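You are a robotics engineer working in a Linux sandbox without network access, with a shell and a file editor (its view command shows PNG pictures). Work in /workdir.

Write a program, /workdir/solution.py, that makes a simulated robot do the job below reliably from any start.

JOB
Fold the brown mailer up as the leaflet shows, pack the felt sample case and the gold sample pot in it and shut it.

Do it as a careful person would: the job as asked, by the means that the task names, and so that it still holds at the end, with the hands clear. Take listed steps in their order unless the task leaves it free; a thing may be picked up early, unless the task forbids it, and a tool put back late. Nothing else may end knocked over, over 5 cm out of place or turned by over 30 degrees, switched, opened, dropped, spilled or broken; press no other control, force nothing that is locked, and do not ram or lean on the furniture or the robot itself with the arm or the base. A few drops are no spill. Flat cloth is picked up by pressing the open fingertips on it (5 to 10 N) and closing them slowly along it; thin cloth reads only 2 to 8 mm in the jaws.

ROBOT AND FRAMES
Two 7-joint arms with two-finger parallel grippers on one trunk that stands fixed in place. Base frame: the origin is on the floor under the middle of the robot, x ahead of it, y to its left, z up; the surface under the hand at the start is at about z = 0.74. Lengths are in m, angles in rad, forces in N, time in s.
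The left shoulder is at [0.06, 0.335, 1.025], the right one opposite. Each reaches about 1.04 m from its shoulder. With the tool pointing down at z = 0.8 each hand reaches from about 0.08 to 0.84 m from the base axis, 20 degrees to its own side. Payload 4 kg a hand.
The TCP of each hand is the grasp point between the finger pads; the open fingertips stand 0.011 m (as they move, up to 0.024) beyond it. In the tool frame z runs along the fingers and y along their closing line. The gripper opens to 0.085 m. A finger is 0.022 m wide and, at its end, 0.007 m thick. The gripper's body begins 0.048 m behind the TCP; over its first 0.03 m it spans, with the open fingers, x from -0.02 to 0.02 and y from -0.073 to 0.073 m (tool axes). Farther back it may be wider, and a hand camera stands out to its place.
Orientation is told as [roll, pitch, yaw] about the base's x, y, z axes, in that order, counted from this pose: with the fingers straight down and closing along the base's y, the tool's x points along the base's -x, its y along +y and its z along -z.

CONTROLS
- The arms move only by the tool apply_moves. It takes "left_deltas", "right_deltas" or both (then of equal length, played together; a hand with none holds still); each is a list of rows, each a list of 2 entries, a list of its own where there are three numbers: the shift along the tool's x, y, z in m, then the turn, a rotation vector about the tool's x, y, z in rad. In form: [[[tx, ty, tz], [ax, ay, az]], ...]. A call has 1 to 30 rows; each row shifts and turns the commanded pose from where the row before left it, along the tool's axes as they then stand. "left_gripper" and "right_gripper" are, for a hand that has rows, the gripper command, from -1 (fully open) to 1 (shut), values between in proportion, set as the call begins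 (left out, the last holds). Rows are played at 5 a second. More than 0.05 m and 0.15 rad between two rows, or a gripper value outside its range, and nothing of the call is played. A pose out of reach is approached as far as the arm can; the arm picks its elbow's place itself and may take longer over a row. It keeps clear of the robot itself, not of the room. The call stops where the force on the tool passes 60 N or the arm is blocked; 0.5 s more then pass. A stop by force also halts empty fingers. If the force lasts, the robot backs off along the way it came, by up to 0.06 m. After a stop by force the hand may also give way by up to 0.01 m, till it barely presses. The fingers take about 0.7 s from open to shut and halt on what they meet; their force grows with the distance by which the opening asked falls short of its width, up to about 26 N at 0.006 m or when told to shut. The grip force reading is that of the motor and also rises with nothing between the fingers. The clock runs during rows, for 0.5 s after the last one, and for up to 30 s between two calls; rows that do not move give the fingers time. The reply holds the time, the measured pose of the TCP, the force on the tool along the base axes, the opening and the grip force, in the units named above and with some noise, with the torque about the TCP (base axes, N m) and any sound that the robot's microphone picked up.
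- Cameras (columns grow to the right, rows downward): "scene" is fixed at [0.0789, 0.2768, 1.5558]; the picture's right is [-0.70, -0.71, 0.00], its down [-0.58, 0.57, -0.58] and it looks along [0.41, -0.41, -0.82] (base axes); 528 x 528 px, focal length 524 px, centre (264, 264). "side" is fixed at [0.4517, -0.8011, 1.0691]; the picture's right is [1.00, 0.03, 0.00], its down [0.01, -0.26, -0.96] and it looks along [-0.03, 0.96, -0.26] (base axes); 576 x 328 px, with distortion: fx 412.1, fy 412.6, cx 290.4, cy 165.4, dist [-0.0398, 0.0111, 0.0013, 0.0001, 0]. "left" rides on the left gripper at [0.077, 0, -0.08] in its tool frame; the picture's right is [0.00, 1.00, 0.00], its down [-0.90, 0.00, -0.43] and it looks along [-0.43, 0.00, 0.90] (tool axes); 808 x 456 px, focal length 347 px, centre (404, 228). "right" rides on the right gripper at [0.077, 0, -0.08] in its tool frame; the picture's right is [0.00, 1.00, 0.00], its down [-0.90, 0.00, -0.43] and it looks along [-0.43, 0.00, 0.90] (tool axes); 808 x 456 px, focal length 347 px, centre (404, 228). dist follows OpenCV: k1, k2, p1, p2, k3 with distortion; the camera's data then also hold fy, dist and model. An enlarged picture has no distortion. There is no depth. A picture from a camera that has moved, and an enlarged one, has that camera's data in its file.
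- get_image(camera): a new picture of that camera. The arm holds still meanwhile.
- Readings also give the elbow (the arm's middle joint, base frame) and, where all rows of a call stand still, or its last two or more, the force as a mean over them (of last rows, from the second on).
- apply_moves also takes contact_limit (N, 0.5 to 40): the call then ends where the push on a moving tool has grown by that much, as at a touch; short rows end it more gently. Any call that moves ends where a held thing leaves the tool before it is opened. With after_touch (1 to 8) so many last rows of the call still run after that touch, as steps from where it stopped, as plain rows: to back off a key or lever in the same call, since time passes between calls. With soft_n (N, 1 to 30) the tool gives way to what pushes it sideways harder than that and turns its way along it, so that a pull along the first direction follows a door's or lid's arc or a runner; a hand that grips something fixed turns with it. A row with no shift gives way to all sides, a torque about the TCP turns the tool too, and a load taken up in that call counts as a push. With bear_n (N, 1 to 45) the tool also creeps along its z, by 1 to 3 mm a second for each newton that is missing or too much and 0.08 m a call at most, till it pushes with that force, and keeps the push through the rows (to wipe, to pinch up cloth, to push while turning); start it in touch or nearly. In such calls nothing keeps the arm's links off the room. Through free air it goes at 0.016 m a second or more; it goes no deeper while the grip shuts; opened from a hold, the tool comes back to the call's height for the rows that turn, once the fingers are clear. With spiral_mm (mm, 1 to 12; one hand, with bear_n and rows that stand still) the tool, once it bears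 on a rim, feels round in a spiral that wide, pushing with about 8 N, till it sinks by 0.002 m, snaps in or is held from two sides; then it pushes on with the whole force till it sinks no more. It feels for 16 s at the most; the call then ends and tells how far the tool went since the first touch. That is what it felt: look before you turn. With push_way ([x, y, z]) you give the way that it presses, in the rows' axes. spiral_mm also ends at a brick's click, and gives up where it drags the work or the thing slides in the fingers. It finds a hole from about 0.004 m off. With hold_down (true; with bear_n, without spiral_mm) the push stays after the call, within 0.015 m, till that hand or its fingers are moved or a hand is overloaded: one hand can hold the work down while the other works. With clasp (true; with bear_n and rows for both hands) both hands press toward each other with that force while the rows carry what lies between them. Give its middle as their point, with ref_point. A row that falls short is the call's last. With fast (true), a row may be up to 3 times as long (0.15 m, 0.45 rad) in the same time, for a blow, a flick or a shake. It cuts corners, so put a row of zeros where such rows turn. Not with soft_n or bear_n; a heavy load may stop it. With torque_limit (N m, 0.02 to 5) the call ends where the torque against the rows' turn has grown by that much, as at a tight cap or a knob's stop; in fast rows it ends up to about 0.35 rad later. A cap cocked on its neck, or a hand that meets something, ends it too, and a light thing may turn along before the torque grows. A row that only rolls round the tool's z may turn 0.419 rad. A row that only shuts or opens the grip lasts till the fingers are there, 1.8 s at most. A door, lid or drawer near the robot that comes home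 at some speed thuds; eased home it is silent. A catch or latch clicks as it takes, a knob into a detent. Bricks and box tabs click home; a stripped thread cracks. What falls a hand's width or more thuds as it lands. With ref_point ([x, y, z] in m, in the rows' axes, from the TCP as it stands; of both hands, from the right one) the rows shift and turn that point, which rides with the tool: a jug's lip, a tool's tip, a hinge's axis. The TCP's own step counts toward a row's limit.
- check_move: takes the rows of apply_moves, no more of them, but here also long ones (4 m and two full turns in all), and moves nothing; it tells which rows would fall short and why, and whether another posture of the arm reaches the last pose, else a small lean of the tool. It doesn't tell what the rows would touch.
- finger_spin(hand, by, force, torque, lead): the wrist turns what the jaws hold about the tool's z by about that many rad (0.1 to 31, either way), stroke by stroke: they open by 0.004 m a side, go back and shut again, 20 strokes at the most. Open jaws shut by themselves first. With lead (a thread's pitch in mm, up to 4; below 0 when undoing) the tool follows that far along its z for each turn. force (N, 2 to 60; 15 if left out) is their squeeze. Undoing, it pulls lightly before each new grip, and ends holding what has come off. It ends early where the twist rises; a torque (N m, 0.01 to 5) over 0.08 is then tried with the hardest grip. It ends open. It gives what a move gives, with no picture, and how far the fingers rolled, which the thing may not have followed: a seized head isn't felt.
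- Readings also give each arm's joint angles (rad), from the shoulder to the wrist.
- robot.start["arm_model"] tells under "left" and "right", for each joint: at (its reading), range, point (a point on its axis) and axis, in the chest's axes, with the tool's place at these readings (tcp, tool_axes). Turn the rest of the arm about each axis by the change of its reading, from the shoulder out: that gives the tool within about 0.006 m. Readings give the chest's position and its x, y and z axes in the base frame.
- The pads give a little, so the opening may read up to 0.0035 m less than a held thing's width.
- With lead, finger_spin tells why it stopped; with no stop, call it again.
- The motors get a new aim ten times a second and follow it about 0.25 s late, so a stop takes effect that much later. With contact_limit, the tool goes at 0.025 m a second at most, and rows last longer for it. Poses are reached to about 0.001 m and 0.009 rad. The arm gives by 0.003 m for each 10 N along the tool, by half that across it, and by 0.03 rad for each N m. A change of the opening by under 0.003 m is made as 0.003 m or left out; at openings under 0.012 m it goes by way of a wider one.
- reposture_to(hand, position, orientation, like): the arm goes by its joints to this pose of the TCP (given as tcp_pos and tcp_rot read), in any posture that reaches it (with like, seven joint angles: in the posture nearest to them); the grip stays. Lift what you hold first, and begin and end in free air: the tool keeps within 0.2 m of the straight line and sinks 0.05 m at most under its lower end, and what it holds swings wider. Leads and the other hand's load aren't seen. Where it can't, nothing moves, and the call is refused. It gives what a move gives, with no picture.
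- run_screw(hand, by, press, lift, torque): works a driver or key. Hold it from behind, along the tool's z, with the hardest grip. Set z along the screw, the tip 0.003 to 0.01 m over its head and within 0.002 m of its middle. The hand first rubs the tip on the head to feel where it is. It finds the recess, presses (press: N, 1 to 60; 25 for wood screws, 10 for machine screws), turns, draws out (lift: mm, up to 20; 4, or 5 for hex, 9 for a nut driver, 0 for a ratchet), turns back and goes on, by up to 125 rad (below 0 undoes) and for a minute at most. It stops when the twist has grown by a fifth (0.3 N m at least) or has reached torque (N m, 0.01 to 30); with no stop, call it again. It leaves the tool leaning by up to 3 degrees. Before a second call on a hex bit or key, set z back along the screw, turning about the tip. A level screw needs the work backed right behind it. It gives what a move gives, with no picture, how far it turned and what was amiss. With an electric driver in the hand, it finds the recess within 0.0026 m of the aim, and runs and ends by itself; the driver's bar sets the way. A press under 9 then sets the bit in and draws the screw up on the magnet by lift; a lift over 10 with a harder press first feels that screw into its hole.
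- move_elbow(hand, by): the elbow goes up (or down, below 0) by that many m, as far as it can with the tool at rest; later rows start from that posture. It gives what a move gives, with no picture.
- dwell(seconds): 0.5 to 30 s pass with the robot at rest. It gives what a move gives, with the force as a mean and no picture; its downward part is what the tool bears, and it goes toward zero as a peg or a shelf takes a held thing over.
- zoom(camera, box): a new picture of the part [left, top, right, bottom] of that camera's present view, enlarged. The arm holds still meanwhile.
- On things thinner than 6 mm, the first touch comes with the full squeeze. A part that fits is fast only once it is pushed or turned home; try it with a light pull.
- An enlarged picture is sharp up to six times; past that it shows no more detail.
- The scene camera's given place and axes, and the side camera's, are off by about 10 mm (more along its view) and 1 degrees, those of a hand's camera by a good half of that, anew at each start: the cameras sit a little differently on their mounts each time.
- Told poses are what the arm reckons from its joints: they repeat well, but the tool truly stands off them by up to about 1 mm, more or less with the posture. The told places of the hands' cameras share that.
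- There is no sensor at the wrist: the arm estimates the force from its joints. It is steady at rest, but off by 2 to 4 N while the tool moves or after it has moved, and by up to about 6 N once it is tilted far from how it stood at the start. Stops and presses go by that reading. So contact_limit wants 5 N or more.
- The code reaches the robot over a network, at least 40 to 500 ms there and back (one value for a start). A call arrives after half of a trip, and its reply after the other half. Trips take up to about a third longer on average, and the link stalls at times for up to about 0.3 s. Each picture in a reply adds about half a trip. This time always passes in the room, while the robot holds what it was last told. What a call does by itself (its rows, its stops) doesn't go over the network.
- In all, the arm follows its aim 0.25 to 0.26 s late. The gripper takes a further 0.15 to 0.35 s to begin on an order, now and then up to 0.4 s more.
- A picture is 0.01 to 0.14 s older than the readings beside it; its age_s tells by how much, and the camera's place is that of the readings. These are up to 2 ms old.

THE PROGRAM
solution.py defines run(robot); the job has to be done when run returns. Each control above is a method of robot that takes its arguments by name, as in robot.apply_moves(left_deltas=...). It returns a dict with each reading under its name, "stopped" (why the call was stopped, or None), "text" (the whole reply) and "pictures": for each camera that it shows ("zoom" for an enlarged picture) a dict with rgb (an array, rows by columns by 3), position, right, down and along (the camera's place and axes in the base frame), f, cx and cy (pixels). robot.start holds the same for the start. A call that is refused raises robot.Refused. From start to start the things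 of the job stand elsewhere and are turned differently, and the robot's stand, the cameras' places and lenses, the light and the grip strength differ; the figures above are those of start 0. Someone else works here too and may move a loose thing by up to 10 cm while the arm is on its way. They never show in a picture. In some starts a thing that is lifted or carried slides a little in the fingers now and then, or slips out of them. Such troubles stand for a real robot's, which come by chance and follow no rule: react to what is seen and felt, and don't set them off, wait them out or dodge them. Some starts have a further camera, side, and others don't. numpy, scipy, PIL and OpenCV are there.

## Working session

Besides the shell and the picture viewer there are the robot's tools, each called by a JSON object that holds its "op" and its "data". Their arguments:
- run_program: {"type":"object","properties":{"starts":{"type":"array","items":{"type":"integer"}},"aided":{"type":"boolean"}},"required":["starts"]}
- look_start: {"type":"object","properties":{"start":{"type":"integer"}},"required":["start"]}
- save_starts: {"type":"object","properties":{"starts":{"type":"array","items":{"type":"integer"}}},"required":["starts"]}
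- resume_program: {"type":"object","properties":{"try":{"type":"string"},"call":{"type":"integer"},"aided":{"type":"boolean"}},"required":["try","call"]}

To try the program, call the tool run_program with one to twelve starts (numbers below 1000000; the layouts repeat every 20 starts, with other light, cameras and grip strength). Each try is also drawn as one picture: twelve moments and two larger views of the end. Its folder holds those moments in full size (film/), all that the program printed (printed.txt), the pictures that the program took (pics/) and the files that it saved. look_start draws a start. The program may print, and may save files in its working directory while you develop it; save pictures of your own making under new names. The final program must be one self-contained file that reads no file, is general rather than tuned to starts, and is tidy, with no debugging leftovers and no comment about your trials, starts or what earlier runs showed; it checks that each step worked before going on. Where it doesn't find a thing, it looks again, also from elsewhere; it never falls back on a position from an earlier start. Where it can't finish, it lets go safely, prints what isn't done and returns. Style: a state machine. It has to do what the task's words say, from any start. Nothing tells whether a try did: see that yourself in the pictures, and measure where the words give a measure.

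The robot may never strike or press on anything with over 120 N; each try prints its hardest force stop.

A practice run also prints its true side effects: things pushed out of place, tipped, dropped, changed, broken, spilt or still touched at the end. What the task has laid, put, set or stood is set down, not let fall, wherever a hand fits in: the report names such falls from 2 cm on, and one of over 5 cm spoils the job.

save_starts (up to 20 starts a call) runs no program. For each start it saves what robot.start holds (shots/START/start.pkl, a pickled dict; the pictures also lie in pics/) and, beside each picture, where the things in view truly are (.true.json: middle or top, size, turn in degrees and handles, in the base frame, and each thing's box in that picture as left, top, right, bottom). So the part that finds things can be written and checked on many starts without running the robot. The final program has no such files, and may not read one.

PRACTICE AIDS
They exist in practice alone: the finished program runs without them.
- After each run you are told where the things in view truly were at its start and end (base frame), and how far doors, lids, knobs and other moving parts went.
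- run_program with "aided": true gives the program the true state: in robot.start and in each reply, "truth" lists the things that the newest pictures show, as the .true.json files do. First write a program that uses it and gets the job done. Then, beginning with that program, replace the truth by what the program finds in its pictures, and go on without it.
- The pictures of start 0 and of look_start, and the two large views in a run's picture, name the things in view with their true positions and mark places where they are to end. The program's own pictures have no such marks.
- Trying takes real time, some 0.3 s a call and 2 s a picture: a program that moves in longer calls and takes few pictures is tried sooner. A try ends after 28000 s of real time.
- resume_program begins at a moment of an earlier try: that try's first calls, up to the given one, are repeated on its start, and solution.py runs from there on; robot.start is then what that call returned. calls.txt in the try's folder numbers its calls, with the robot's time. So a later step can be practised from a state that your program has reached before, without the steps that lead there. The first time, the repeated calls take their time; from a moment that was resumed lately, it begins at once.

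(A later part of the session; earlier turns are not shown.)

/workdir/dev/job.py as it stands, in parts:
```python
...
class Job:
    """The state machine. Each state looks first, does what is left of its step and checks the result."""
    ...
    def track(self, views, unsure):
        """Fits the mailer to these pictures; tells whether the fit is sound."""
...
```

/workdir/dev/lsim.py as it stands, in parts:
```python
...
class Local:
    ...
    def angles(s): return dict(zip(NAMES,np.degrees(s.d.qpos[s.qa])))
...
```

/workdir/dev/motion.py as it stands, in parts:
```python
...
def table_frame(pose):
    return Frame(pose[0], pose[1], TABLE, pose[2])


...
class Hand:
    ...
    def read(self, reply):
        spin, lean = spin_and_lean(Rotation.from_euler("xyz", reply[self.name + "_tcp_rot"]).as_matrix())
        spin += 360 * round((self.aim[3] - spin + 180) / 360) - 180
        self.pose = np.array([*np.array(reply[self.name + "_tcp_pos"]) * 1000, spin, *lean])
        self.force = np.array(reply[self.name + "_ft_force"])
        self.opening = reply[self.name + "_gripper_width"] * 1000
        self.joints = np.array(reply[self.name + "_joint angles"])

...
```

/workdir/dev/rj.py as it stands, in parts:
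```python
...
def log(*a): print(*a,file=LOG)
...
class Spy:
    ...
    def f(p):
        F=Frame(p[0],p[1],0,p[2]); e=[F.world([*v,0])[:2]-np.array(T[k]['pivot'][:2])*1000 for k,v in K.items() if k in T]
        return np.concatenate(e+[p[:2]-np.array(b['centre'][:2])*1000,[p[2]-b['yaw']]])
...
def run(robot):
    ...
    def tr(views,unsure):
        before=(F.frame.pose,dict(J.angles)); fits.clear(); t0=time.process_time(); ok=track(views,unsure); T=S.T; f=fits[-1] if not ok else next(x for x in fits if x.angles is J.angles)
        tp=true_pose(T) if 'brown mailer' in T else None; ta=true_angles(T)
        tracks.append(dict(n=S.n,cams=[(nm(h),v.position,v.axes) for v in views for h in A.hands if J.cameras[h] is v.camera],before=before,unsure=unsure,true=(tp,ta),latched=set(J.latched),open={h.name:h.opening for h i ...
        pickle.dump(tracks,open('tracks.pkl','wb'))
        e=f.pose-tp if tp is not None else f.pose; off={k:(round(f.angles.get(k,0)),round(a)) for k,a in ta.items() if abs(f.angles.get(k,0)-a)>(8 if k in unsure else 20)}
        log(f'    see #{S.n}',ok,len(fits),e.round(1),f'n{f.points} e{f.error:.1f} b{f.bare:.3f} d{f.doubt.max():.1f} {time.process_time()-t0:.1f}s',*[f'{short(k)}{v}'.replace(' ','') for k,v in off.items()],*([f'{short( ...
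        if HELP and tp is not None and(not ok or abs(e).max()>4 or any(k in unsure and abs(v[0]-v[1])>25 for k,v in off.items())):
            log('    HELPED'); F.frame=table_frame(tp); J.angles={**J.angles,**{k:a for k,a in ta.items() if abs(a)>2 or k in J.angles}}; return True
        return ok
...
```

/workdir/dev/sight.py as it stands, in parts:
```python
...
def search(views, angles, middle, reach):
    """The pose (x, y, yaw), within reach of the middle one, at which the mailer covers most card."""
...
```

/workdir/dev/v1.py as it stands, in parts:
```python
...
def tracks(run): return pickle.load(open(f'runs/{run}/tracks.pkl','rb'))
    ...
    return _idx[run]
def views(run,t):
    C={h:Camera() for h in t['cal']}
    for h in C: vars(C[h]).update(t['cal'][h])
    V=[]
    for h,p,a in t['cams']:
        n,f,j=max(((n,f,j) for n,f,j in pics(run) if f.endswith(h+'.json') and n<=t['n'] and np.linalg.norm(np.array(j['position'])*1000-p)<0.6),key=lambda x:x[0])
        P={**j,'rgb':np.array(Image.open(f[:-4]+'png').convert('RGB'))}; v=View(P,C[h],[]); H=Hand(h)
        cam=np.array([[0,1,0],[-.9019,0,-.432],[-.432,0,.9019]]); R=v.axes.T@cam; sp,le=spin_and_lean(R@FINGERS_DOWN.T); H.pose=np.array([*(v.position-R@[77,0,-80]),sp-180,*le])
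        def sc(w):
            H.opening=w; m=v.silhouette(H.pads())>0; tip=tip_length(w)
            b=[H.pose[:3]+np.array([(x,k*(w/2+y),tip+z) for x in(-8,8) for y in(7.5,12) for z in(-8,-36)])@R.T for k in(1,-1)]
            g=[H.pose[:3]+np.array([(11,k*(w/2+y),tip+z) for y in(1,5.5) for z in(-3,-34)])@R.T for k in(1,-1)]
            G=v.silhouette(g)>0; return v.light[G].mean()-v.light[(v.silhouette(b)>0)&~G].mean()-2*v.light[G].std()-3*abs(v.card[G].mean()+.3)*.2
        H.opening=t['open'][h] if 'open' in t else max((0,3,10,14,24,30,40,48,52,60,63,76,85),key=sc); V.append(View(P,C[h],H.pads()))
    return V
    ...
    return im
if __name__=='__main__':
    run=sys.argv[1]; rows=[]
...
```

View /workdir/t.png

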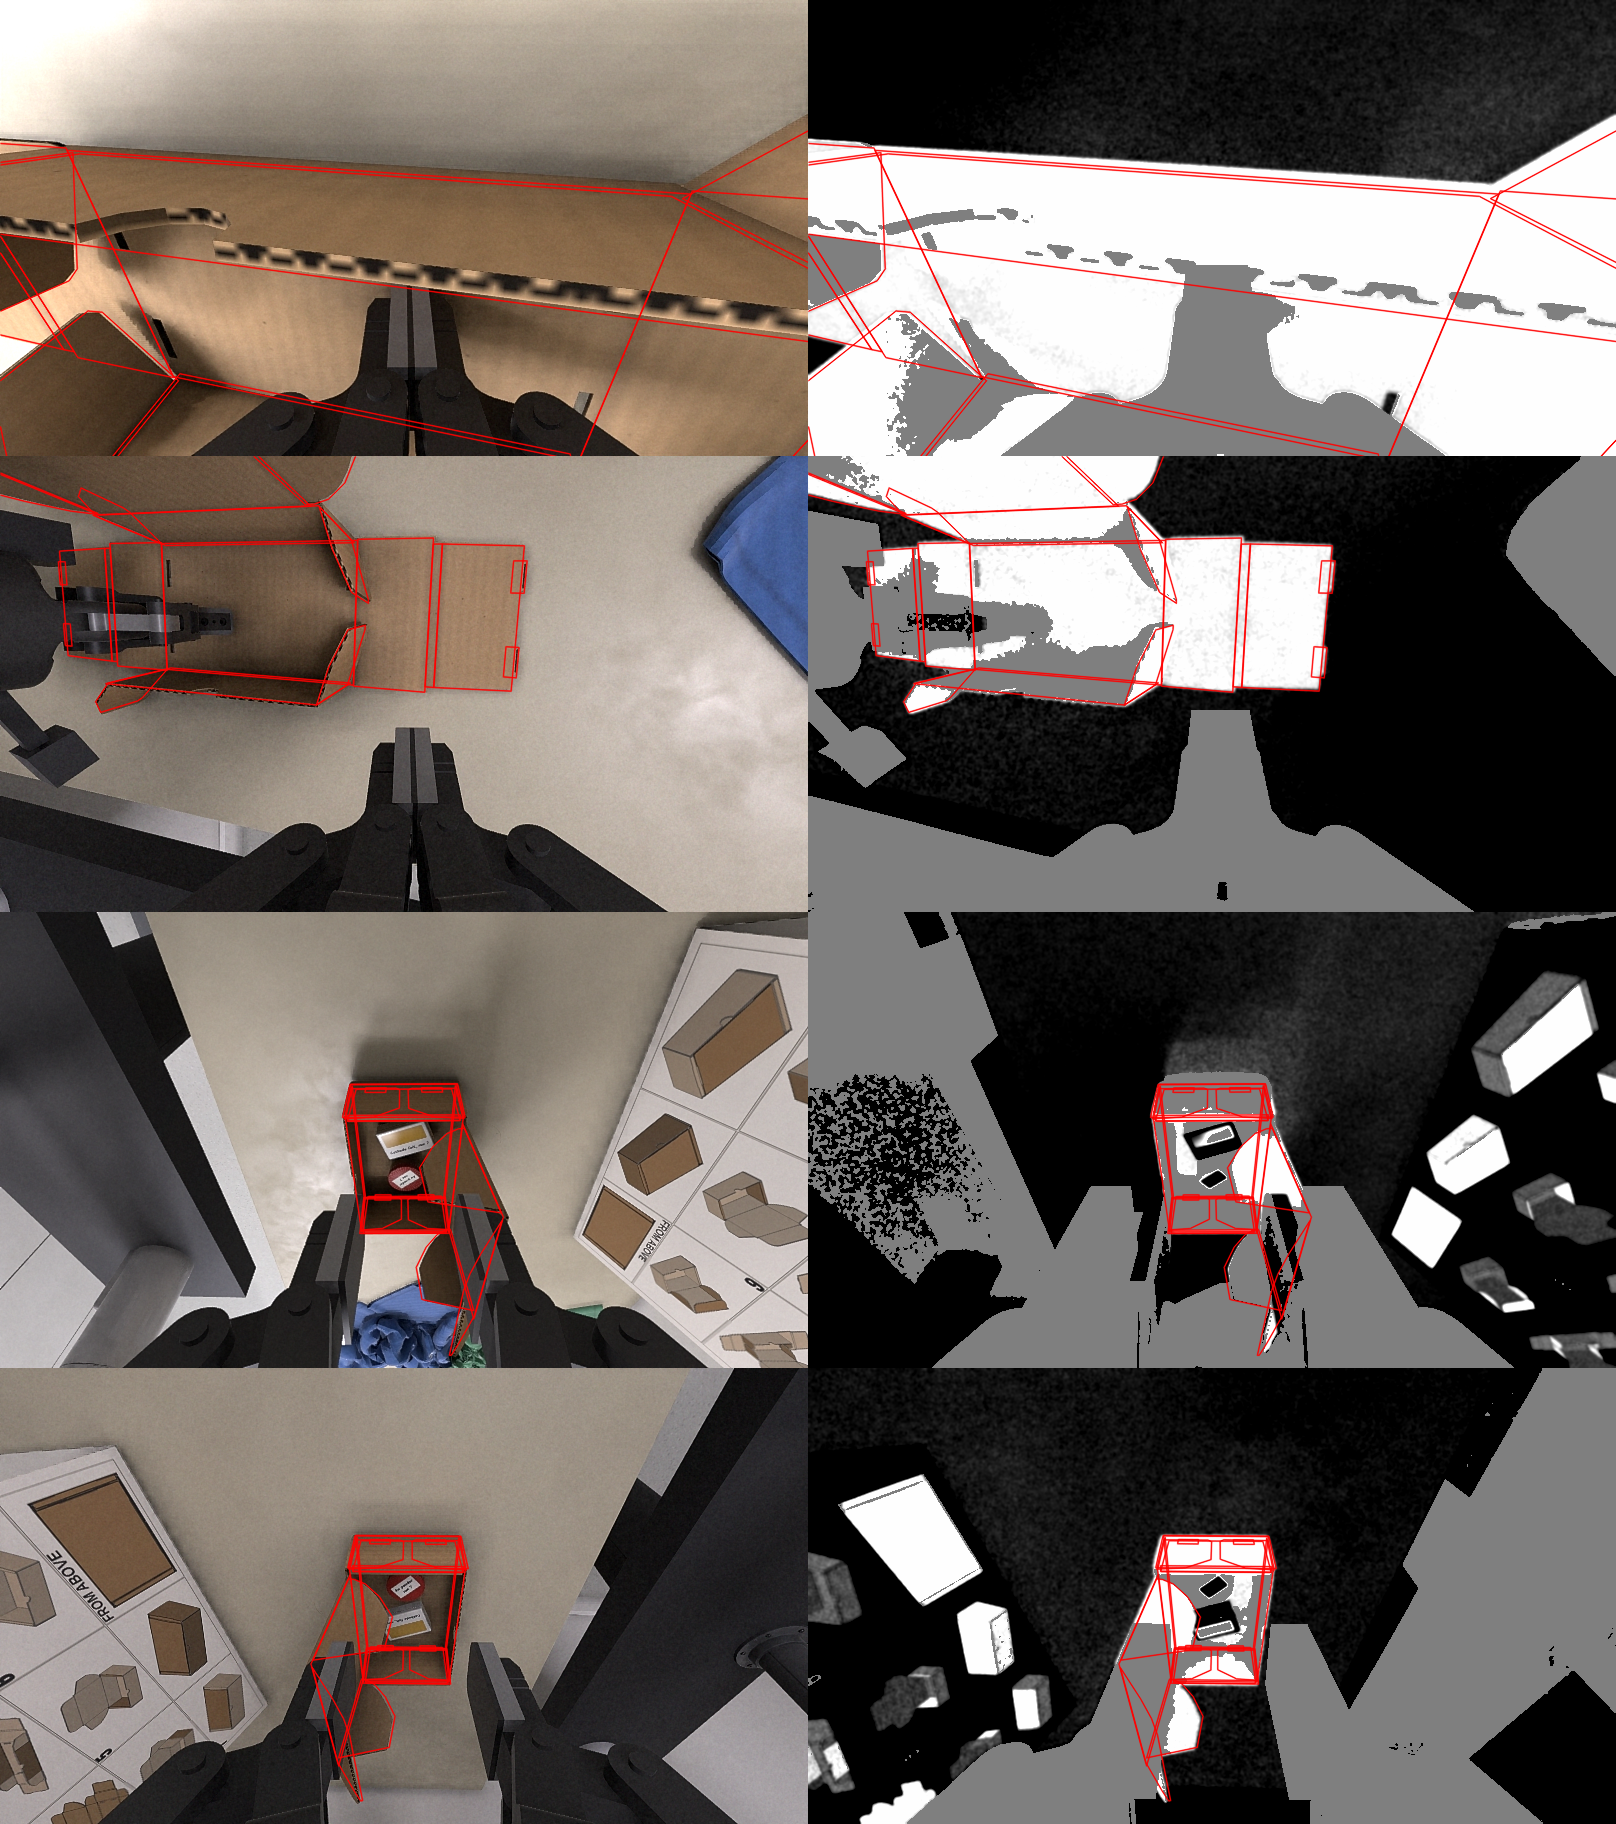

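```bash
cd /workdir && python - <<'EOF'
import sys; sys.path.insert(0,'dev'); from ed import *
sub('v1',"max((0,3,10,14,24,30,40,48,52,60,63,76,85),key=sc)","max(near(run,t['n'],h),key=sc)")
sub('v1',"def views(run,t):","""def near(run,n,h):
    L=[(int(m[1]),int(m[2])) for l in open(f'runs/{run}/log.txt') if (m:=re.search(r'#(\\d+) t.* '+h[0].upper()+r'\\[.*?\\]w(\\d+)',l))]
    return {w for k,w in [x for x in L if x[0]<=n][-1:]+[x for x in L if x[0]>=n][:1]}
def views(run,t):""")
EOF
cat > dev/v2.py <<'EOF'
exec(open('dev/v1.py').read().split("if __name__")[0])
import types,time
def short(n): w=n.split(); return n if len(w)==1 else w[0][0]+{'front':'fe','back':'be','outer':'out','inner':'in'}.get(w[1],w[1])
P=Fit
for run in sys.argv[1:]:
  print(run); T=[]
  for t in tracks(run):
    tp,ta=t['true']
    if tp is None: continue
    V=views(run,t); J=Job.__new__(Job); J.folder=types.SimpleNamespace(frame=table_frame(t['before'][0])); J.angles=dict(t['before'][1]); J.latched=t['latched']; fits=[]
    def Fit(*a): fits.append(P(*a)); return fits[-1]
    t0=time.time(); ok=J.track(V,t['unsure']); T.append(time.time()-t0); f=fits[-1] if not ok else next(x for x in fits if x.angles is J.angles); e=f.pose-tp
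    off={k:(round(f.angles.get(k,0)),round(a)) for k,a in ta.items() if abs(f.angles.get(k,0)-a)>(9 if k in t['unsure'] else 20)}
    if not ok or off or abs(e).max()>2.6 or f.bare>.015: print(f'  #{t["n"]}',ok,len(fits),e.round(1),f'n{f.points} e{f.error:.1f} b{f.bare:.3f} d{f.doubt.max():.1f}',*[f'{short(k)}{v}'.replace(' ','') for k,v in off.items()],flush=True)
  print('  ',len(T),np.mean(T).round(1),np.max(T).round(1))
EOF
(python dev/v2.py 038_start120 038_start123 038_start125 > /tmp/a.txt 2>&1 & python dev/v2.py 038_start135 038_start136 038_start137 > /tmp/b.txt 2>&1; wait); cat /tmp/a.txt /tmp/b.txt
```

```text
038_start120
  #197 True 1 [-0.1  0.   0.2] n231 e1.0 b0.000 d0.1 rbe(52,69)
  #464 True 2 [0.9 0.4 0.3] n189 e0.7 b0.030 d0.2
   35 0.9 1.8
038_start123
  #395 True 1 [ 0.3  1.3 -0.4] n240 e0.8 b0.003 d0.2 rwing(75,91)
   36 0.8 1.5
038_start125
  #219 True 1 [-0.4 -1.   0.5] n246 e1.2 b0.001 d0.1 rbe(43,67)
  #221 True 1 [-0.4 -1.   0.5] n245 e1.1 b0.001 d0.1 rbe(43,67)
  #305 True 1 [ 0.8 -0.2  0.3] n179 e0.9 b0.000 d0.1 lbe(50,66)
   38 0.9 2.2
038_start135
  #256 True 1 [-0.  -1.2  0.1] n210 e1.6 b0.003 d0.2 rbe(35,67)
  #339 True 1 [1.  0.7 0.7] n163 e1.1 b0.001 d0.2 lbe(56,67)
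  #478 True 1 [-0.9  0.5 -0.2] n215 e0.9 b0.004 d0.2 lwing(82,91)
   46 0.8 1.4
038_start136
  #209 False 2 [0.3 1.3 0.6] n160 e0.6 b0.190 d0.4 front(68,84) rout(0,40)
  #217 True 2 [-0.4 -1.2  0.3] n223 e0.6 b0.033 d0.2
  #527 True 1 [-0.4 -1.8  0.3] n245 e0.9 b0.002 d0.2 rwing(70,91)
  #568 True 1 [-0.6 -0.4 -0.1] n216 e0.9 b0.003 d0.2 rwing(70,91)
  #578 False 2 [ 0.5 -1.8 -0.6] n187 e1.0 b0.045 d0.3 rwing(70,91)
   53 1.0 1.8
038_start137
  #155 True 1 [-0.6  0.1  0.3] n244 e0.9 b0.002 d0.1 rbe(45,67)
  #387 True 1 [ 0.6 -1.2  0.2] n245 e0.9 b0.001 d0.2 rwing(78,91)
   36 0.7 1.3
```

```bash
cd /workdir && for s in 120 123 125 135 136 137; do echo == $s; awk '/^14 /{f=1} f' runs/038_start$s/log.txt | bash /tmp/lg | grep -v HELPED | sed 's/ rwing91 lwing91//' ; done
```

```text
== 120
14 he tuck flap #438 t741 [460 -56] -87.0 0 lid-7 tuck44 L[0,-1,2]w30 R[0,1,-1]w40 E272 q6 [0.1 0. ]
  # 446 move_e l E 287 [ 0.1  1.  -0.   1.5 -1.   1.   0.5]
    see #449 False 2 [ 2.1  1.4 -1. ] n195 e1.0 b0.040 d0.3 1.2s
  closing  #451 t768 [465 -55] -88.0 0 lid52 tuck91 L[5,0,2]w0 R[-4,2,4]w63 E365 q6 [0.3 1. ]
  bent     #454 t770 [466 -55] -88.0 0 lid51 tuck103 L[6,1,2]w0 R[-3,1,3]w62 E283 q6 [1. 1.]
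  closing  #455 t773 [467 -55] -87.0 0 lid61 tuck104 L[7,0,3]w0 R[-3,-2,12]w64 E283 q6 [1.  0.6]
  pressed  #457 t776 [461 -54] -87.0 0 lid85 tuck51 L[4,0,3]w0 R[3,2,6]w86 E282 q6 [1.  0.5]
    see #464 False 2 [1.  0.4 0.2] n228 e0.8 b0.126 d0.2 1.8s
  home     #466 t794 [458 -50] -86.0 0 lid86 tuck44 L[0,1,0]w0 R[0,1,2]w0 E282 q6 [1.  0.5]
15 shut the lid #471 t798 [458 -50] -86.0 0 L[1,0,1]w0 R[1,1,-1]w0 E206 q6 [1. 1.]
== 123
14 he tuck flap #418 t671 [457 -58] -87.0 0 lid-7 tuck45 rwing91 rtop76 rin103 lwing91 L[2,2,-1]w30 R[1,1,0]w40 E251 q6 [0.1 0. ]
  closing  #429 t691 [461 -58] -88.0 0 lid53 tuck93 rwing91 rtop76 lwing91 L[4,0,0]w0 R[-4,1,4]w63 E315 q6 [0.3 0.9]
  bent     #431 t693 [461 -57] -88.0 0 lid52 tuck103 rwing91 rtop76 lwing91 L[5,-1,1]w0 R[-6,-1,4]w63 E316 q6 [0.9 0.9]
  closing  #432 t695 [462 -57] -88.0 0 lid73 tuck102 rwing91 rtop76 lwing91 L[5,-1,0]w0 R[-2,0,4]w63 E316 q6 [0.9 0.5]
  pressed  #434 t698 [455 -56] -87.0 0 lid89 tuck91 L[3,-1,-2]w0 R[3,0,6]w85 E315 q6 [0.9 0.4]
  home     #445 t714 [454 -57] -87.0 0 lid90 tuck90 rwing91 rtop76 rin103 lwing91 L[1,0,-1]w0 R[-2,0,2]w0 E315 q6 [0.9 0.5]
15 shut the lid #450 t718 [454 -57] -87.0 0 rwing91 rtop76 rin103 lwing91 L[1,1,-2]w0 R[0,1,0]w0 E230 q6 [0.9 0.9]
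== 125
14 he tuck flap #470 t756 [461 -60] -87.0 0 lid-8 tuck44 rwing91 rtop84 rin95 lwing91 ltop84 lin95 L[0,-1,2]w30 R[0,0,-1]w40 E269 q6 [0.2 0.1]
  # 477 move_e l E 299 [ 0.1  1.  -0.1  1.5 -1.   1.   0.5]
  closing  #482 t779 [464 -58] -86.0 0 lid51 tuck100 rwing91 rtop84 lwing91 ltop84 lin95 L[1,-1,3]w0 R[-4,-1,5]w63 E363 q6 [0.3 1. ]
  bent     #483 t780 [465 -58] -86.0 0 lid51 tuck106 rwing91 rtop84 lwing91 ltop84 lin95 L[2,-1,3]w0 R[-5,0,5]w63 E295 q6 [0.9 1. ]
  closing  #484 t783 [466 -59] -86.0 0 lid73 tuck102 rwing91 rtop84 lwing91 ltop84 lin95 L[2,-1,3]w0 R[-3,0,0]w62 E295 q6 [0.9 0.5]
  pressed  #486 t786 [454 -57] -86.0 0 lid86 tuck93 rwing90 rtop84 lwing91 ltop84 lin95 L[-2,-2,2]w0 R[1,1,5]w85 E295 q6 [0.9 0.5]
  home     #496 t802 [453 -58] -86.0 0 lid90 tuck89 rwing90 rtop84 rin95 lwing91 ltop84 lin95 L[-2,-1,3]w0 R[0,0,3]w0 E295 q6 [0.9 0.5]
15 shut the lid #501 t805 [453 -58] -86.0 0 rwing90 rtop84 rin95 lwing91 ltop84 lin95 L[-1,-1,3]w0 R[-1,1,-1]w0 E217 q6 [0.9 0.9]
== 135
14 he tuck flap #500 t859 [456 -59] -88.0 0 lid-7 tuck44 L[-2,0,2]w30 R[1,1,-1]w40 E256 q6 [0.1 0. ]
    see #509 True 1 [ 0.1  0.3 -1. ] n166 e0.8 b0.000 d0.3 0.7s
  closing  #511 t882 [460 -58] -89.0 0 lid50 tuck96 L[2,0,2]w0 R[-3,0,6]w63 E321 q6 [0.3 1. ]
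  bent     #513 t884 [460 -56] -89.0 0 lid49 tuck107 L[2,1,4]w0 R[-4,-1,5]w63 E321 q6 [0.9 1. ]
  closing  #514 t886 [460 -56] -89.0 0 lid60 tuck112 L[2,1,5]w0 R[0,0,7]w64 E321 q6 [0.9 0.6]
  pressed  #516 t890 [453 -58] -89.0 0 lid87 tuck93 L[0,0,4]w0 R[3,0,4]w85 E321 q6 [0.9 0.5]
  home     #527 t907 [452 -58] -89.0 0 lid90 tuck89 L[0,0,2]w0 R[-1,-1,3]w0 E321 q6 [0.9 0.5]
15 shut the lid #532 t911 [452 -58] -89.0 0 L[-1,1,2]w0 R[1,1,0]w0 E235 q6 [0.9 1. ]
== 136
14 he tuck flap #550 t939 [464 -88] -82.0 0 lid-7 tuck44 L[0,1,1]w30 R[1,1,-4]w40 E301 q6 [0.4 0. ]
    see #568 True 1 [-0.6 -0.4 -0.1] n216 e0.9 b0.003 d0.2 0.7s rwing(70,91)
  # 571 move_e l E 342 [-0.   0.6 -0.3  1.7 -0.3  0.8 -0. ]
  # 573 move_e l E 357 [-0.1  1.  -0.3  1.4 -0.5  1.   0.2]
  # 575 move_e l E 300 [ 0.1  1.  -0.1  1.4 -0.9  1.   0.5]
    see #578 False 2 [ 0.2 -1.7 -0.4] n198 e1.0 b0.048 d0.3 1.4s rwing(70,91)
  closing  #581 t998 [464 -53] -90.0 0 lid49 tuck98 L[2,2,0]w0 R[-4,0,4]w64 E413 q6 [ 0.3 -0.3]
  bent     #582 t999 [464 -53] -90.0 0 lid50 tuck104 L[3,1,1]w0 R[-5,-1,3]w64 E295 q6 [1.  1.2]
  closing  #583 t1002 [464 -53] -90.0 0 lid72 tuck103 L[4,2,0]w0 R[-3,0,0]w63 E295 q6 [1.  0.9]
  pressed  #585 t1005 [457 -53] -90.0 0 lid86 tuck93 L[0,1,1]w0 R[4,0,2]w85 E294 q6 [1.  0.8]
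  home     #596 t1023 [456 -53] -90.0 0 lid89 tuck90 L[0,1,0]w0 R[0,-1,1]w0 E294 q6 [1.  0.8]
15 shut the lid #601 t1027 [456 -53] -90.0 0 L[1,1,2]w0 R[0,0,-2]w0 E212 q6 [1.  1.2]
== 137
14 he tuck flap #409 t671 [460 -60] -88.0 0 lid-7 tuck43 rwing91 rtop84 rin96 lwing90 L[-2,2,1]w30 R[0,-1,-1]w40 E258 q6 [0.1 0. ]
    see #418 True 2 [ 1.4 -0.5 -1.1] n211 e1.0 b0.037 d0.3 1.2s
  closing  #420 t693 [462 -59] -88.0 0 lid52 tuck96 rwing91 rtop84 lwing90 L[2,4,-1]w0 R[-5,0,5]w64 E343 q6 [0.3 0.9]
  bent     #422 t694 [463 -59] -88.0 0 lid50 tuck106 rwing91 rtop84 lwing90 L[2,4,-1]w0 R[-7,0,4]w64 E340 q6 [0.8 0.9]
  closing  #423 t697 [464 -59] -88.0 0 lid72 tuck105 rwing91 rtop84 lwing90 L[3,4,-1]w0 R[-4,0,3]w63 E340 q6 [0.8 0.5]
  pressed  #425 t700 [457 -58] -88.0 0 lid87 tuck92 rwing91 lwing90 L[-1,4,-1]w0 R[2,-1,4]w85 E339 q6 [0.8 0.5]
  home     #435 t716 [456 -58] -88.0 0 lid90 tuck89 rwing91 rtop84 rin96 lwing90 L[0,2,-1]w0 R[-1,-1,3]w0 E339 q6 [0.8 0.5]
15 shut the lid #441 t721 [456 -58] -88.0 0 rwing91 rtop84 rin96 lwing90 L[0,1,-1]w0 R[-2,-1,0]w0 E241 q6 [0.9 0.9]
```

```bash
cd /workdir && cat dev/lsim.py
```

```text
"""Local stand-in: hinged blank + two floating hands, same calls as the real robot."""
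import numpy as np, mujoco, cv2, pickle
from scipy.spatial import ConvexHull
from scipy.spatial.transform import Rotation as Rot
from PIL import Image
from ik import Arm
R0=np.diag([-1.,1,-1]); T=2.8; ZT=0.74
def mx(p): return [(-x,y) for x,y in p]
def my(p): return [(x,-y) for x,y in p]
def rect(x0,x1,y0,y1): return [(x0,y0),(x1,y0),(x1,y1),(x0,y1)]
EAR=[(90,59.5),(138,59.5),(141.5,62.5),(141.5,96.3),(117.5,110.6),(90,112.8)]
WING=[(82.1,118),(88,118),(100,123),(117,139),(133,163),(133,200),(82.1,218.5)]
TUCK=[(-80,225),(80,225),(80,258),(74,272),(60,277.5),(-60,277.5),(-74,272),(-80,258)]
# name: parent, pivot, axis, outline, crease length
P={'front':('base',(0,-56.5),(-1,0),rect(-90,90,-115.1,-56.5),180),
   'back':('base',(0,56.5),(1,0),rect(-90,90,56.5,115.7),180),
   'lid':('back',(0,115.7),(1,0),rect(-83.5,83.5,115.7,225),167),
   'tuck':('lid',(0,225),(1,0),TUCK,160)}
for s,f,k in(('r',lambda p:p,1),('l',mx,-1)):
    P[s+'fe']=('front',(90*k,0),(0,-k),f(my(EAR)),54); P[s+'be']=('back',(90*k,0),(0,-k),f(EAR),54)
    P[s+'wing']=('lid',(82.1*k,0),(0,-k),f(WING),100)
    P[s+'out']=('base',(93.2*k,0),(0,-k),f(rect(93.2,152.3,-57.3,57.3)),113)
    P[s+'top']=(s+'out',(152.3*k,0),(0,-k),f(rect(152.3,159.1,-53,53)),106)
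    P[s+'in']=(s+'top',(159.1*k,0),(0,-k),f([(159.1,-53),(216.3,-52),(216.3,52),(159.1,53)]),106)
NAMES=list(P)
def v(a): return ' '.join(f'{x/1000:.6f}' for x in np.ravel(a))
def build(mu):
    meshes=[]; 
    def mesh(pts):
        meshes.append(f'<mesh name="m{len(meshes)}" vertex="{v(pts)}"/>'); return f'm{len(meshes)-1}'
    def slab(o): return mesh([(x,y,z) for x,y in o for z in(-T/2,T/2)])
    def body(n):
        par,pv,ax,o,L=P[n]; k=0.86*L/1000
        return (f'<body name="{n}"><joint name="{n}" pos="{v([*pv,0])}" axis="{ax[0]} {ax[1]} 0" stiffness="{k}" damping="{k*0.03}" frictionloss="{k*0.03}" armature="4e-5" range="-178 178" solreffriction="0.004 1" solimpfriction="0.99 0.999 0.001"/>'
                f'<geom class="card" type="mesh" mesh="{slab(o)}"/>'+''.join(body(c) for c in P if P[c][0]==n)+'</body>')
    box=f'<body name="base" pos="0.45 0 0.7414"><joint type="free" name="base" armature="0"/><geom class="card" type="mesh" mesh="{slab(rect(-93.2,93.2,-56.5,56.5))}"/>'+''.join(body(c) for c in P if P[c][0]=='base')+'</body>'
    def prism(yz,hx,k=1): return mesh([(x,k*y,z) for y,z in yz for x in(-hx,hx)])
    def cyl(r,z0,z1): return mesh([(r*np.cos(a),r*np.sin(a),z) for a in np.arange(12)*np.pi/6 for z in(z0,z1)])
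    def cub(x0,x1,y,z0,z1): return mesh([(x,yy,z) for x in(x0,x1) for yy in(-y,y) for z in(z0,z1)])
    hands='';eq='';act=''
    for i,h in enumerate(('left','right')):
        ct=2<<i; g=lambda m,nm,cl='hand': f'<geom name="{h}_{nm}" class="{cl}" type="mesh" mesh="{m}" contype="{ct}" conaffinity="{7-ct}"/>'
        cam=mesh([(82+a*.9*12+c*-.43*12,b*12,-101+a*.43*12+c*.9*12) for a in(-1,1) for b in(-1,1) for c in(-1,1)])
        s=f'<body name="{h}" pos="0.4 {0.3-0.6*i} 1.1" gravcomp="1"><freejoint name="{h}"/><inertial pos="0 0 0" mass="3" diaginertia=".03 .03 .03"/><site name="{h}"/>'
        s+=g(prism([(-20,-50),(20,-50),(42,-82),(37,-101),(-37,-101),(-42,-82)],15),'palm')+g(cyl(38.5,-101,-310),'body')+g(cub(-55,-32,14,-123,-84),'block')+g(cam,'cam')+g(cub(37,79,45,-171,-135),'bump')
        s+=g(mesh([(x,y,z+d) for x,z in((37,-122),(74,-107)) for y in(-6,6) for d in(-5,5)]),'strut')
        for j,k in enumerate((1,-1)):
            J=lambda nm,y,z: f'<joint name="{h}{nm}{j}" pos="{v([0,k*y,z])}" axis="{k} 0 0" armature="0.002" damping="0.02"/><inertial pos="0 0 0" mass=".02" diaginertia="1e-5 1e-5 1e-5"/>'
            s+=f'<body gravcomp="1">{J("k",13.2,-77.5)}'+g(prism([(8,-73),(17,-83),(55,-37),(46,-29)],17,k),f'knuckle{j}')
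            s+=f'<body gravcomp="1">{J("f",50.2,-33.5)}'+g(cub(0,0,0,0,0) if 0 else mesh([(x,k*y,z) for x in(-11,11) for y in(42.7,49.4) for z in(-26.5,11)]),f'pad{j}','pad')
            s+=g(prism([(48,-30),(55.7,-30),(55.7,0),(54,4.5),(48,4.5)],7.5,k),f'back{j}')+g(prism([(44,-36),(55.7,-26),(70,-34),(72,-44),(62,-46),(46,-40)],11,k),f'foll{j}')+'</body></body>'
            s+=f'<body gravcomp="1">{J("d",30.6,-83.5)}'+g(prism([(56,-93),(68,-94),(75,-38),(63,-36)],13.5,k),f'coup{j}')+'</body>'
            sr='solref="0.004 1" solimp="0.99 0.999 0.001"'
            eq+=f'<joint joint1="{h}f{j}" joint2="{h}k{j}" polycoef="0 -1 0 0 0" {sr}/><joint joint1="{h}d{j}" joint2="{h}k{j}" {sr}/>'
        eq+=f'<joint joint1="{h}k0" joint2="{h}k1" {sr}/>'
        hands+=s+f'</body><body name="{h}m" mocap="true"><site name="{h}m"/></body>'
        act+=f'<position name="{h}g" joint="{h}k0" kp="55" kv="0.6" forcerange="-2.9 2.9"/>'
    items=f'<body name="case" pos="0.5 0.4 0.7485"><freejoint name="case"/><geom name="case" type="box" size=".029 .021 .0085" mass="0.03" conaffinity="7"/></body><body name="pot" pos="0.5 -0.4 0.7485"><freejoint name="pot"/><geom name="pot" type="cylinder" size=".022 .0085" mass="0.03" conaffinity="7"/></body>'
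    return f'''<mujoco><option timestep="0.001" integrator="implicitfast" cone="elliptic" impratio="10"/>
<default><geom solref="0.003 1" solimp="0.97 0.995 0.0005" friction="{mu['table']} 0.002 0.0001"/>
<default class="card"><geom density="190" friction="{mu['card']} 0.002 0.0001" conaffinity="7"/></default>
<default class="hand"><geom priority="1" friction="{mu['hand']} 0.002 0.0001"/></default><default class="pad"><geom priority="2" friction="{mu['pad']} 0.002 0.0001"/></default></default>
<asset>{''.join(meshes)}</asset><worldbody><geom name="table" type="plane" pos="0 0 0.74" size="2 2 1" conaffinity="7"/>{box}{hands}{items}</worldbody><equality>{eq}</equality><actuator>{act}</actuator></mujoco>'''
def qof(w): return np.arctan2(37,44)-np.arcsin((37-(85.4-w)/2)/57.49)
def wof(q): return 85.4-2*(37-57.49*np.sin(np.arctan2(37,44)-q))
class Refused(Exception): pass
class Local:
    Refused=Refused
    def __init__(s,pose=(0.45,0,-90),**mu):
        s.mu=dict(dict(M=1.05,soft=0.8,card=0.4,table=0.45,hand=0.5,pad=0.7),**mu)
        s.m=m=mujoco.MjModel.from_xml_string(build(s.mu)); s.d=d=mujoco.MjData(m)
        s.qa=np.array([m.joint(n).qposadr[0] for n in NAMES]); s.acc=np.zeros(len(NAMES)); s.ji=np.array([m.joint(n).id for n in NAMES]); s.len=np.array([P[n][4] for n in NAMES])/1000
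        a=np.radians(pose[2]); d.qpos[:7]=[pose[0],pose[1],0.7414,np.cos(a/2),0,0,np.sin(a/2)]
        s.cmd={'left':(np.array([0.45,0.13,1.05]),R0),'right':(np.array([0.45,-0.3,1.05]),R0)}
        s.aim=dict(s.cmd); s.grip={'left':85.4,'right':85.4}; s.gw=dict(s.grip); s.gd={'left':0,'right':0}
        for h,(p,R) in s.cmd.items():
            a=m.joint(h).qposadr[0]; d.qpos[a:a+7]=[*p,*Rot.from_matrix(R).as_quat(scalar_first=True)]
        s.arm={h:Arm(h) for h in s.cmd}; s.kin={}; s.F={h:np.zeros(3) for h in s.cmd}; s.log={}; s.frames=[]; s.latched={'l':False,'r':False}; s.trace=[]
        s.bid={h:m.body(h).id for h in s.cmd}; s.dof={h:m.joint(h).dofadr[0] for h in s.cmd}
        for h in s.cmd: m.dof_damping[s.dof[h]:s.dof[h]+6]=[220,220,220,2.5,2.5,2.5]
        for h in s.cmd:
            A=s.arm[h]; c,C,_,_=A.fk(A.q)
            for t in np.linspace(0,1,10): A.follow(c+t*(s.cmd[h][0]-c),R0)
        mujoco.mj_forward(m,d); s.start=s.reply(None); s.every=0; s.next=0
        s.gname=[m.geom(i).name or m.body(m.geom_bodyid[i]).name for i in range(m.ngeom)]
    def state(s): return pickle.dumps((s.d,s.m.qpos_spring.copy(),s.acc,s.cmd,s.aim,s.grip,s.gw,s.latched,s.arm))
    def restore(s,b):
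        d,q,s.acc,s.cmd,s.aim,s.grip,s.gw,s.latched,s.arm=pickle.loads(b); mujoco.mj_copyData(s.d,s.m,d); s.m.qpos_spring[:]=q; s.start=s.reply(None)
    def pose(s,h): return s.d.xpos[s.bid[h]].copy(),s.d.xmat[s.bid[h]].reshape(3,3).copy()
    def tick(s):
        m,d=s.m,s.d
        for i,h in enumerate(s.cmd):
            p,R=s.pose(h); q,Q=s.aim[h]
            s.F[h]=F=R@((R.T@(q-p))*[1700,1700,2300]); E=Q@R.T
            d.xfrc_applied[s.bid[h]]=[*F,*(33*0.5*np.array([E[2,1]-E[1,2],E[0,2]-E[2,0],E[1,0]-E[0,1]]))]
            if s.gd[h]>0: s.gd[h]-=0.005
            else: s.gw[h]+=np.clip(s.grip[h]-s.gw[h],-0.6,0.6)
            d.ctrl[i]=qof(s.gw[h])
        mujoco.mj_step(m,d,5)
        q=d.qpos[s.qa]; s.acc=np.maximum(s.acc,abs(q)); y=np.maximum(0.227,0.13+0.425*s.acc)
        s.sg=np.where(abs(q)>=s.acc-1e-9,np.sign(q),getattr(s,'sg',np.ones(len(q)))); yr=np.maximum(0.227,0.6*y); m.qpos_spring[s.qa]=np.clip(m.qpos_spring[s.qa],q-np.where(s.sg>0,y,yr),q+np.where(s.sg>0,yr,y))
        m.jnt_stiffness[s.ji]=s.len*s.mu['M']*np.interp(s.acc,[0.227,1.2,2.1],[1,s.mu['soft'],s.mu['soft']*0.85])/y
        a=s.angles()
        for k in 'lr':
            if not s.latched[k] and a[k+'out']>84 and a[k+'top']>80 and abs(a[k+'out']+a[k+'top']+a[k+'in']-270)<3.5:
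                s.latched[k]=True; s.heard='heard: click, click'; s.log['CLICK']=1
            if s.latched[k]:
                for n in('out','top','in'): j=m.joint(k+n); m.qpos_spring[j.qposadr[0]]=np.pi/2; m.jnt_stiffness[j.id]=3; m.dof_damping[j.dofadr[0]]=0.03
        if int(d.time*200)%10==0:
            f=np.zeros(6)
            for i in range(d.ncon):
                a,b=sorted((s.gname[d.contact.geom[i][0]],s.gname[d.contact.geom[i][1]]),key=lambda n:not n.startswith(('left','right')))
                if a.startswith(('left_','right_')):
                    mujoco.mj_contactForce(m,d,i,f); s.log[a+':'+b]=max(s.log.get(a+':'+b,0),f[0])
        if s.every and d.time>=s.next: s.snap(); s.next=d.time+s.every
    def put(s,**ang):
        for n,a in ang.items():
            i=NAMES.index(n); s.d.qpos[s.qa[i]]=s.m.qpos_spring[s.qa[i]]=np.radians(a); s.acc[i]=np.radians(abs(a)/0.575+13) if a else 0
    def angles(s): return dict(zip(NAMES,np.degrees(s.d.qpos[s.qa])))
    def boxpose(s):
        R=s.d.xmat[1].reshape(3,3); return s.d.xpos[1].copy(),np.degrees(np.arctan2(R[1,0],R[0,0])),np.degrees(np.arccos(min(1,R[2,2])))
    def reply(s,stop):
        r={'stopped':stop,'text':getattr(s,'heard',''),'time':round(s.d.time,2)}; s.heard=''
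        for h in s.cmd:
            p,R=s.pose(h); r[h+'_tcp_pos']=p.round(4).tolist(); r[h+'_tcp_rot']=Rot.from_matrix(R@R0).as_euler('xyz').round(3).tolist()
            r[h+'_elbow']=s.arm[h].fk(s.arm[h].q)[2][3].tolist(); r[h+'_joint angles']=s.arm[h].q.tolist(); r[h+'_ft_force']=(-s.F[h]).round(1).tolist(); r[h+'_gripper_width']=round(wof(s.d.joint(h+'k0').qpos[0])/1000,4)
        return r
    def move_elbow(s,hand,by):
        A=s.arm[hand]; A.follow(*s.cmd[hand]); z=A.P[3][2]
        while (A.P[3][2]-z)/by<1 and A.swivel(np.array([0,0,np.sign(by)])): pass
        return s.dwell(1)
    def reposture_to(s,hand,position,orientation,like):
        A=s.arm[hand]; A.q=np.array(like,float); A.follow(*s.cmd[hand],n=30,k0=0)
        return s.dwell(1)
    def dwell(s,seconds):
        for _ in range(int(seconds*200)): s.tick()
        return s.reply(None)
    def apply_moves(s,left_deltas=None,right_deltas=None,left_gripper=None,right_gripper=None,contact_limit=None,bear_n=None,hold_down=None,push_way=None):
        rows={h:r for h,r in(('left',left_deltas),('right',right_deltas)) if r}
        for h,g in(('left',left_gripper),('right',right_gripper)):
            if g is not None and h in rows: s.grip[h]=85.4*(1-g)/2-(4 if g>0.99 else 0); s.gd[h]=0.15
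        F0={h:s.F[h].copy() for h in rows}; stop=None
        for i in range(len(next(iter(rows.values())))):
            a={}
            for h,r in rows.items():
                t,w=np.array(r[i][0]),np.array(r[i][1])
                if np.linalg.norm(t)>0.05 or np.linalg.norm(w)>(0.419 if np.linalg.norm([*t*10,*w[:2]])<1e-6 else 0.15): raise Refused('row too long')
                p,R=s.cmd[h]; a[h]=(p,R@t,R,Rot.from_rotvec(w/40).as_matrix()); s.cmd[h]=(p+R@t,R@Rot.from_rotvec(w).as_matrix())
            for h in rows:
                A=s.arm[h]; e=A.follow(*s.cmd[h]); H=h[0].upper()
                for k,val,bad in(('miss',e*1000,2),('reach',np.linalg.norm(A.P[5]-A.P[1])*1000,715),('q6',abs(np.degrees(A.q[5])),110),('q7',abs(np.degrees(A.q[6])),168),('near',300-A.P[5][0]*1000,100),('min',300-np.linalg.norm(A.P[5]-A.P[1])*1000,45),('elb',max(A.P[3][1],A.P[5][1])*1000,350)):
                    if val>bad:
                        if k=='miss' and val>s.kin.get(H+k,0): s.missq=np.degrees(A.q).round()
                        s.kin[H+k]=max(s.kin.get(H+k,0),val)
            n=40 if not contact_limit else int(max(40,max(np.linalg.norm(x[1]) for x in a.values())/0.025*200))
            for k in range(1,n+1):
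                for h,(p,t,R,dR) in a.items():
                    s.aim[h]=(p+t*k/n,s.aim[h][1]@dR if k<=40 else s.aim[h][1])
                s.tick()
                for h in rows:
                    Fc=s.F[h]-220*s.d.qvel[s.dof[h]:s.dof[h]+3]
                    if (contact_limit and k>10 and np.linalg.norm(Fc-F0[h])>contact_limit) or (np.linalg.norm(Fc)>60 and np.linalg.norm(s.d.qvel[s.dof[h]:s.dof[h]+3])<0.03): stop='contact' if contact_limit else 'force passed its limit'
                if stop: break
            if stop:
                for h in rows: s.cmd[h]=s.pose(h)
            s.aim=dict(s.cmd)
            if stop: break
        if bear_n:
            for _ in range(300):
                for h in rows:
                    p,R=s.cmd[h]; u=R@np.array(push_way or [0,0,1.]); s.cmd[h]=s.aim[h]=(p+u*np.clip((bear_n-s.F[h]@u)*0.002,-.02,.02)*0.005,R)
                s.tick()
        for _ in range(100): s.tick()
        return s.reply(stop)
    def draw(s,az,el,size=(420,340),scale=1100,at=(0,20,70)):
        m,d=s.m,s.d; W,H=size; c,yaw,_=s.boxpose(); B=Rot.from_euler('z',getattr(s,'vyaw',yaw),degrees=True).as_matrix()
        az,el=np.radians([az,el]); fw=B@np.array([-np.sin(az)*np.cos(el),np.cos(az)*np.cos(el),-np.sin(el)]); rt=B@np.array([np.cos(az),np.sin(az),0]); dn=np.cross(fw,rt)
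        V=np.stack([rt,dn,fw]); o=np.array([c[0],c[1],ZT])+B@np.array(at)/1000
        img=np.full((H,W,3),235,np.uint8); zb=np.full((H,W),9.,'f')
        if not hasattr(s,'hull'):
            s.hull={}
            for g in range(1,m.ngeom):
                if m.geom_type[g]==7: k=m.geom_dataid[g]; p=m.mesh_vert[m.mesh_vertadr[k]:m.mesh_vertadr[k]+m.mesh_vertnum[k]].astype(float)
                elif m.geom_type[g]==6: p=np.array([(x,y,z) for x in(-1,1) for y in(-1,1) for z in(-1,1)])*m.geom_size[g]
                else: p=np.array([(.022*np.cos(a),.022*np.sin(a),z) for a in np.arange(12)*np.pi/6 for z in(-.0085,.0085)])
                h=ConvexHull(p); F={}
                for f,e in zip(h.simplices,h.equations): F.setdefault(tuple(e[:3].round(2)+0),set()).update(f)
                s.hull[g]=(p,[(np.array(n),list(i)) for n,i in F.items()])
        X,Y=np.meshgrid(np.arange(W,dtype='f'),np.arange(H,dtype='f'))
        for g,(p,faces) in s.hull.items():
            R=V@d.geom_xmat[g].reshape(3,3); q=p@R.T+V@(d.geom_xpos[g]-o); nm=s.gname[g]
            col=np.array((120,150,230) if nm.startswith('left') else (120,210,130) if nm.startswith('right') else (230,60,60) if nm in('pot','case') else (225,170,110))*(1.15 if 'pad' in nm else 1)
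            uv=q[:,:2]*scale+[W/2,H/2]
            for n,i in faces:
                n=R@n
                if n[2]>-0.02: continue
                poly=cv2.convexHull((uv[i]*16).astype('i')); x,y,w,h=cv2.boundingRect(poly//16); x0,y0,x1,y1=max(x,0),max(y,0),min(x+w+1,W),min(y+h+1,H)
                if x1<=x0 or y1<=y0: continue
                k=np.zeros((y1-y0,x1-x0),np.uint8); pp=poly-np.array([x0*16,y0*16],'i'); cv2.fillConvexPoly(k,pp,2,8,4); cv2.polylines(k,[pp],True,1,1,8,4)
                z=np.clip(q[i[0],2]-(n[0]*(X[y0:y1,x0:x1]-uv[i[0],0])+n[1]*(Y[y0:y1,x0:x1]-uv[i[0],1]))/scale/n[2],q[i,2].min(),q[i,2].max())
                ok=(k>0)&(z<zb[y0:y1,x0:x1]+1e-4); zb[y0:y1,x0:x1][ok]=z[ok]
                img[y0:y1,x0:x1][ok]=np.clip(col*(0.55-0.45*n[2])*np.where(k[ok]==1,0.45,1)[:,None],0,255)
        return img
    def get_image(s,camera):
        m,d=s.m,s.d; W,H,f=808,456,347.; p,R=s.pose(camera); o=p+R@[.077,0,-.08]; V=np.array([[0,1,0],[-.9025,0,-.4307],[-.4307,0,.9025]])@R.T
        if not hasattr(s,'hull'): s.draw(0,0)
        X,Y=np.meshgrid((np.arange(W,dtype='f')+.5-404)/f,(np.arange(H,dtype='f')+.5-228)/f); rays=np.dstack([X,Y,X*0+1])@V.astype('f')
        zb=np.where(rays[...,2]<-.01,(ZT-o[2])/np.minimum(rays[...,2],-.01),9).astype('f'); g=o+rays*zb[...,None]
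        img=np.empty((H,W,3),'f'); img[:]=(170,165,155); img[(g[...,0]<.2)|(g[...,0]>.95)|(abs(g[...,1])>.65)]=(40,44,60); img[(g[...,0]>.68)&(g[...,0]<.76)&(abs(g[...,1]+.05)<.11)]=(215,225,250)
        def face(q,n,col):
            c=[]
            for a,b in zip(q,np.roll(q,-1,0)):
                if a[2]>.01: c.append(a)
                if (a[2]>.01)!=(b[2]>.01): c.append(a+(b-a)*(.01-a[2])/(b[2]-a[2]))
            if len(c)<3: return
            c=np.array(c); poly=cv2.convexHull(np.clip((c[:,:2]/c[:,2:]*f+[403.5,227.5])*16,-4e5,4e5).astype('i')); x,y,w,h=cv2.boundingRect(poly//16); x0,y0,x1,y1=max(x,0),max(y,0),min(x+w+1,W),min(y+h+1,H)
            if x1<=x0 or y1<=y0: return
            k=np.zeros((y1-y0,x1-x0),np.uint8); cv2.fillConvexPoly(k,poly-np.array([x0*16,y0*16],'i'),1,8,4)
            with np.errstate(all='ignore'): z=np.clip(n@q[0]/(n[0]*X[y0:y1,x0:x1]+n[1]*Y[y0:y1,x0:x1]+n[2]),c[:,2].min(),c[:,2].max())
            ok=(k>0)&(z<zb[y0:y1,x0:x1]+2e-4); zb[y0:y1,x0:x1][ok]=z[ok]; img[y0:y1,x0:x1][ok]=col
        for g,(p,faces) in s.hull.items():
            nm=s.gname[g]
            if nm in(camera+'_cam',camera+'_strut',camera+'_bump',camera+'_body'): continue
            R=V@d.geom_xmat[g].reshape(3,3); t=V@(d.geom_xpos[g]-o); q=p@R.T+t
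            col=np.array((25,25,28) if nm.startswith(('left_','right_')) else (200,40,40) if nm=='pot' else (230,232,235) if nm=='case' else (190,160,130))
            for n,i in faces:
                n=R@n
                if n@q[i[0]]>0: continue
                c=q[i]; u=c[0]-c.mean(0); w=np.cross(n,u); c=c[np.argsort(np.arctan2((c-c.mean(0))@w,(c-c.mean(0))@u))]
                face(c,n,col*(.85+.15*(V.T@n)[2]))
            if nm=='case': face(np.array([(x,y+.007,.009) for x,y in rect(-.0237,.0237,-.009,.009)])@R.T+t,R[:,2],(235,200,90))
        return dict(stopped=None,text='',pictures={camera:dict(rgb=img.astype('uint8'),position=o,right=V[0],down=V[1],along=V[2],f=f,cx=404.,cy=228.)})
    views=[(35,30)]; kw={}
    def snap(s,tag=''):
        for az,el in s.views:
            im=s.draw(az,el,**s.kw); cv2.putText(im,f'{s.d.time:.1f} {tag}',(4,14),0,0.45,(0,0,0)); s.frames.append(im)
    def sheet(s,name='t.png',cols=4):
        f=s.frames+[s.frames[0]*0]*(-len(s.frames)%cols)
        Image.fromarray(np.vstack([np.hstack(f[i:i+cols]) for i in range(0,len(f),cols)])).save(name); s.frames=[]
if __name__=='__main__':
    import time
    r=Local(); t=time.time(); r.apply_moves(right_deltas=[[[0,0.03,0.025],[0,0,0]]]*8,right_gripper=1,left_deltas=[[[0,-0.02,0.025],[0,0,0.1]]]*8); print(time.time()-t,r.d.time,r.reply(None),r.m.body_subtreemass[1])
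    r.views=[(35,30),(0,0),(90,0),(0,89)]; r.snap(); r.sheet()
```

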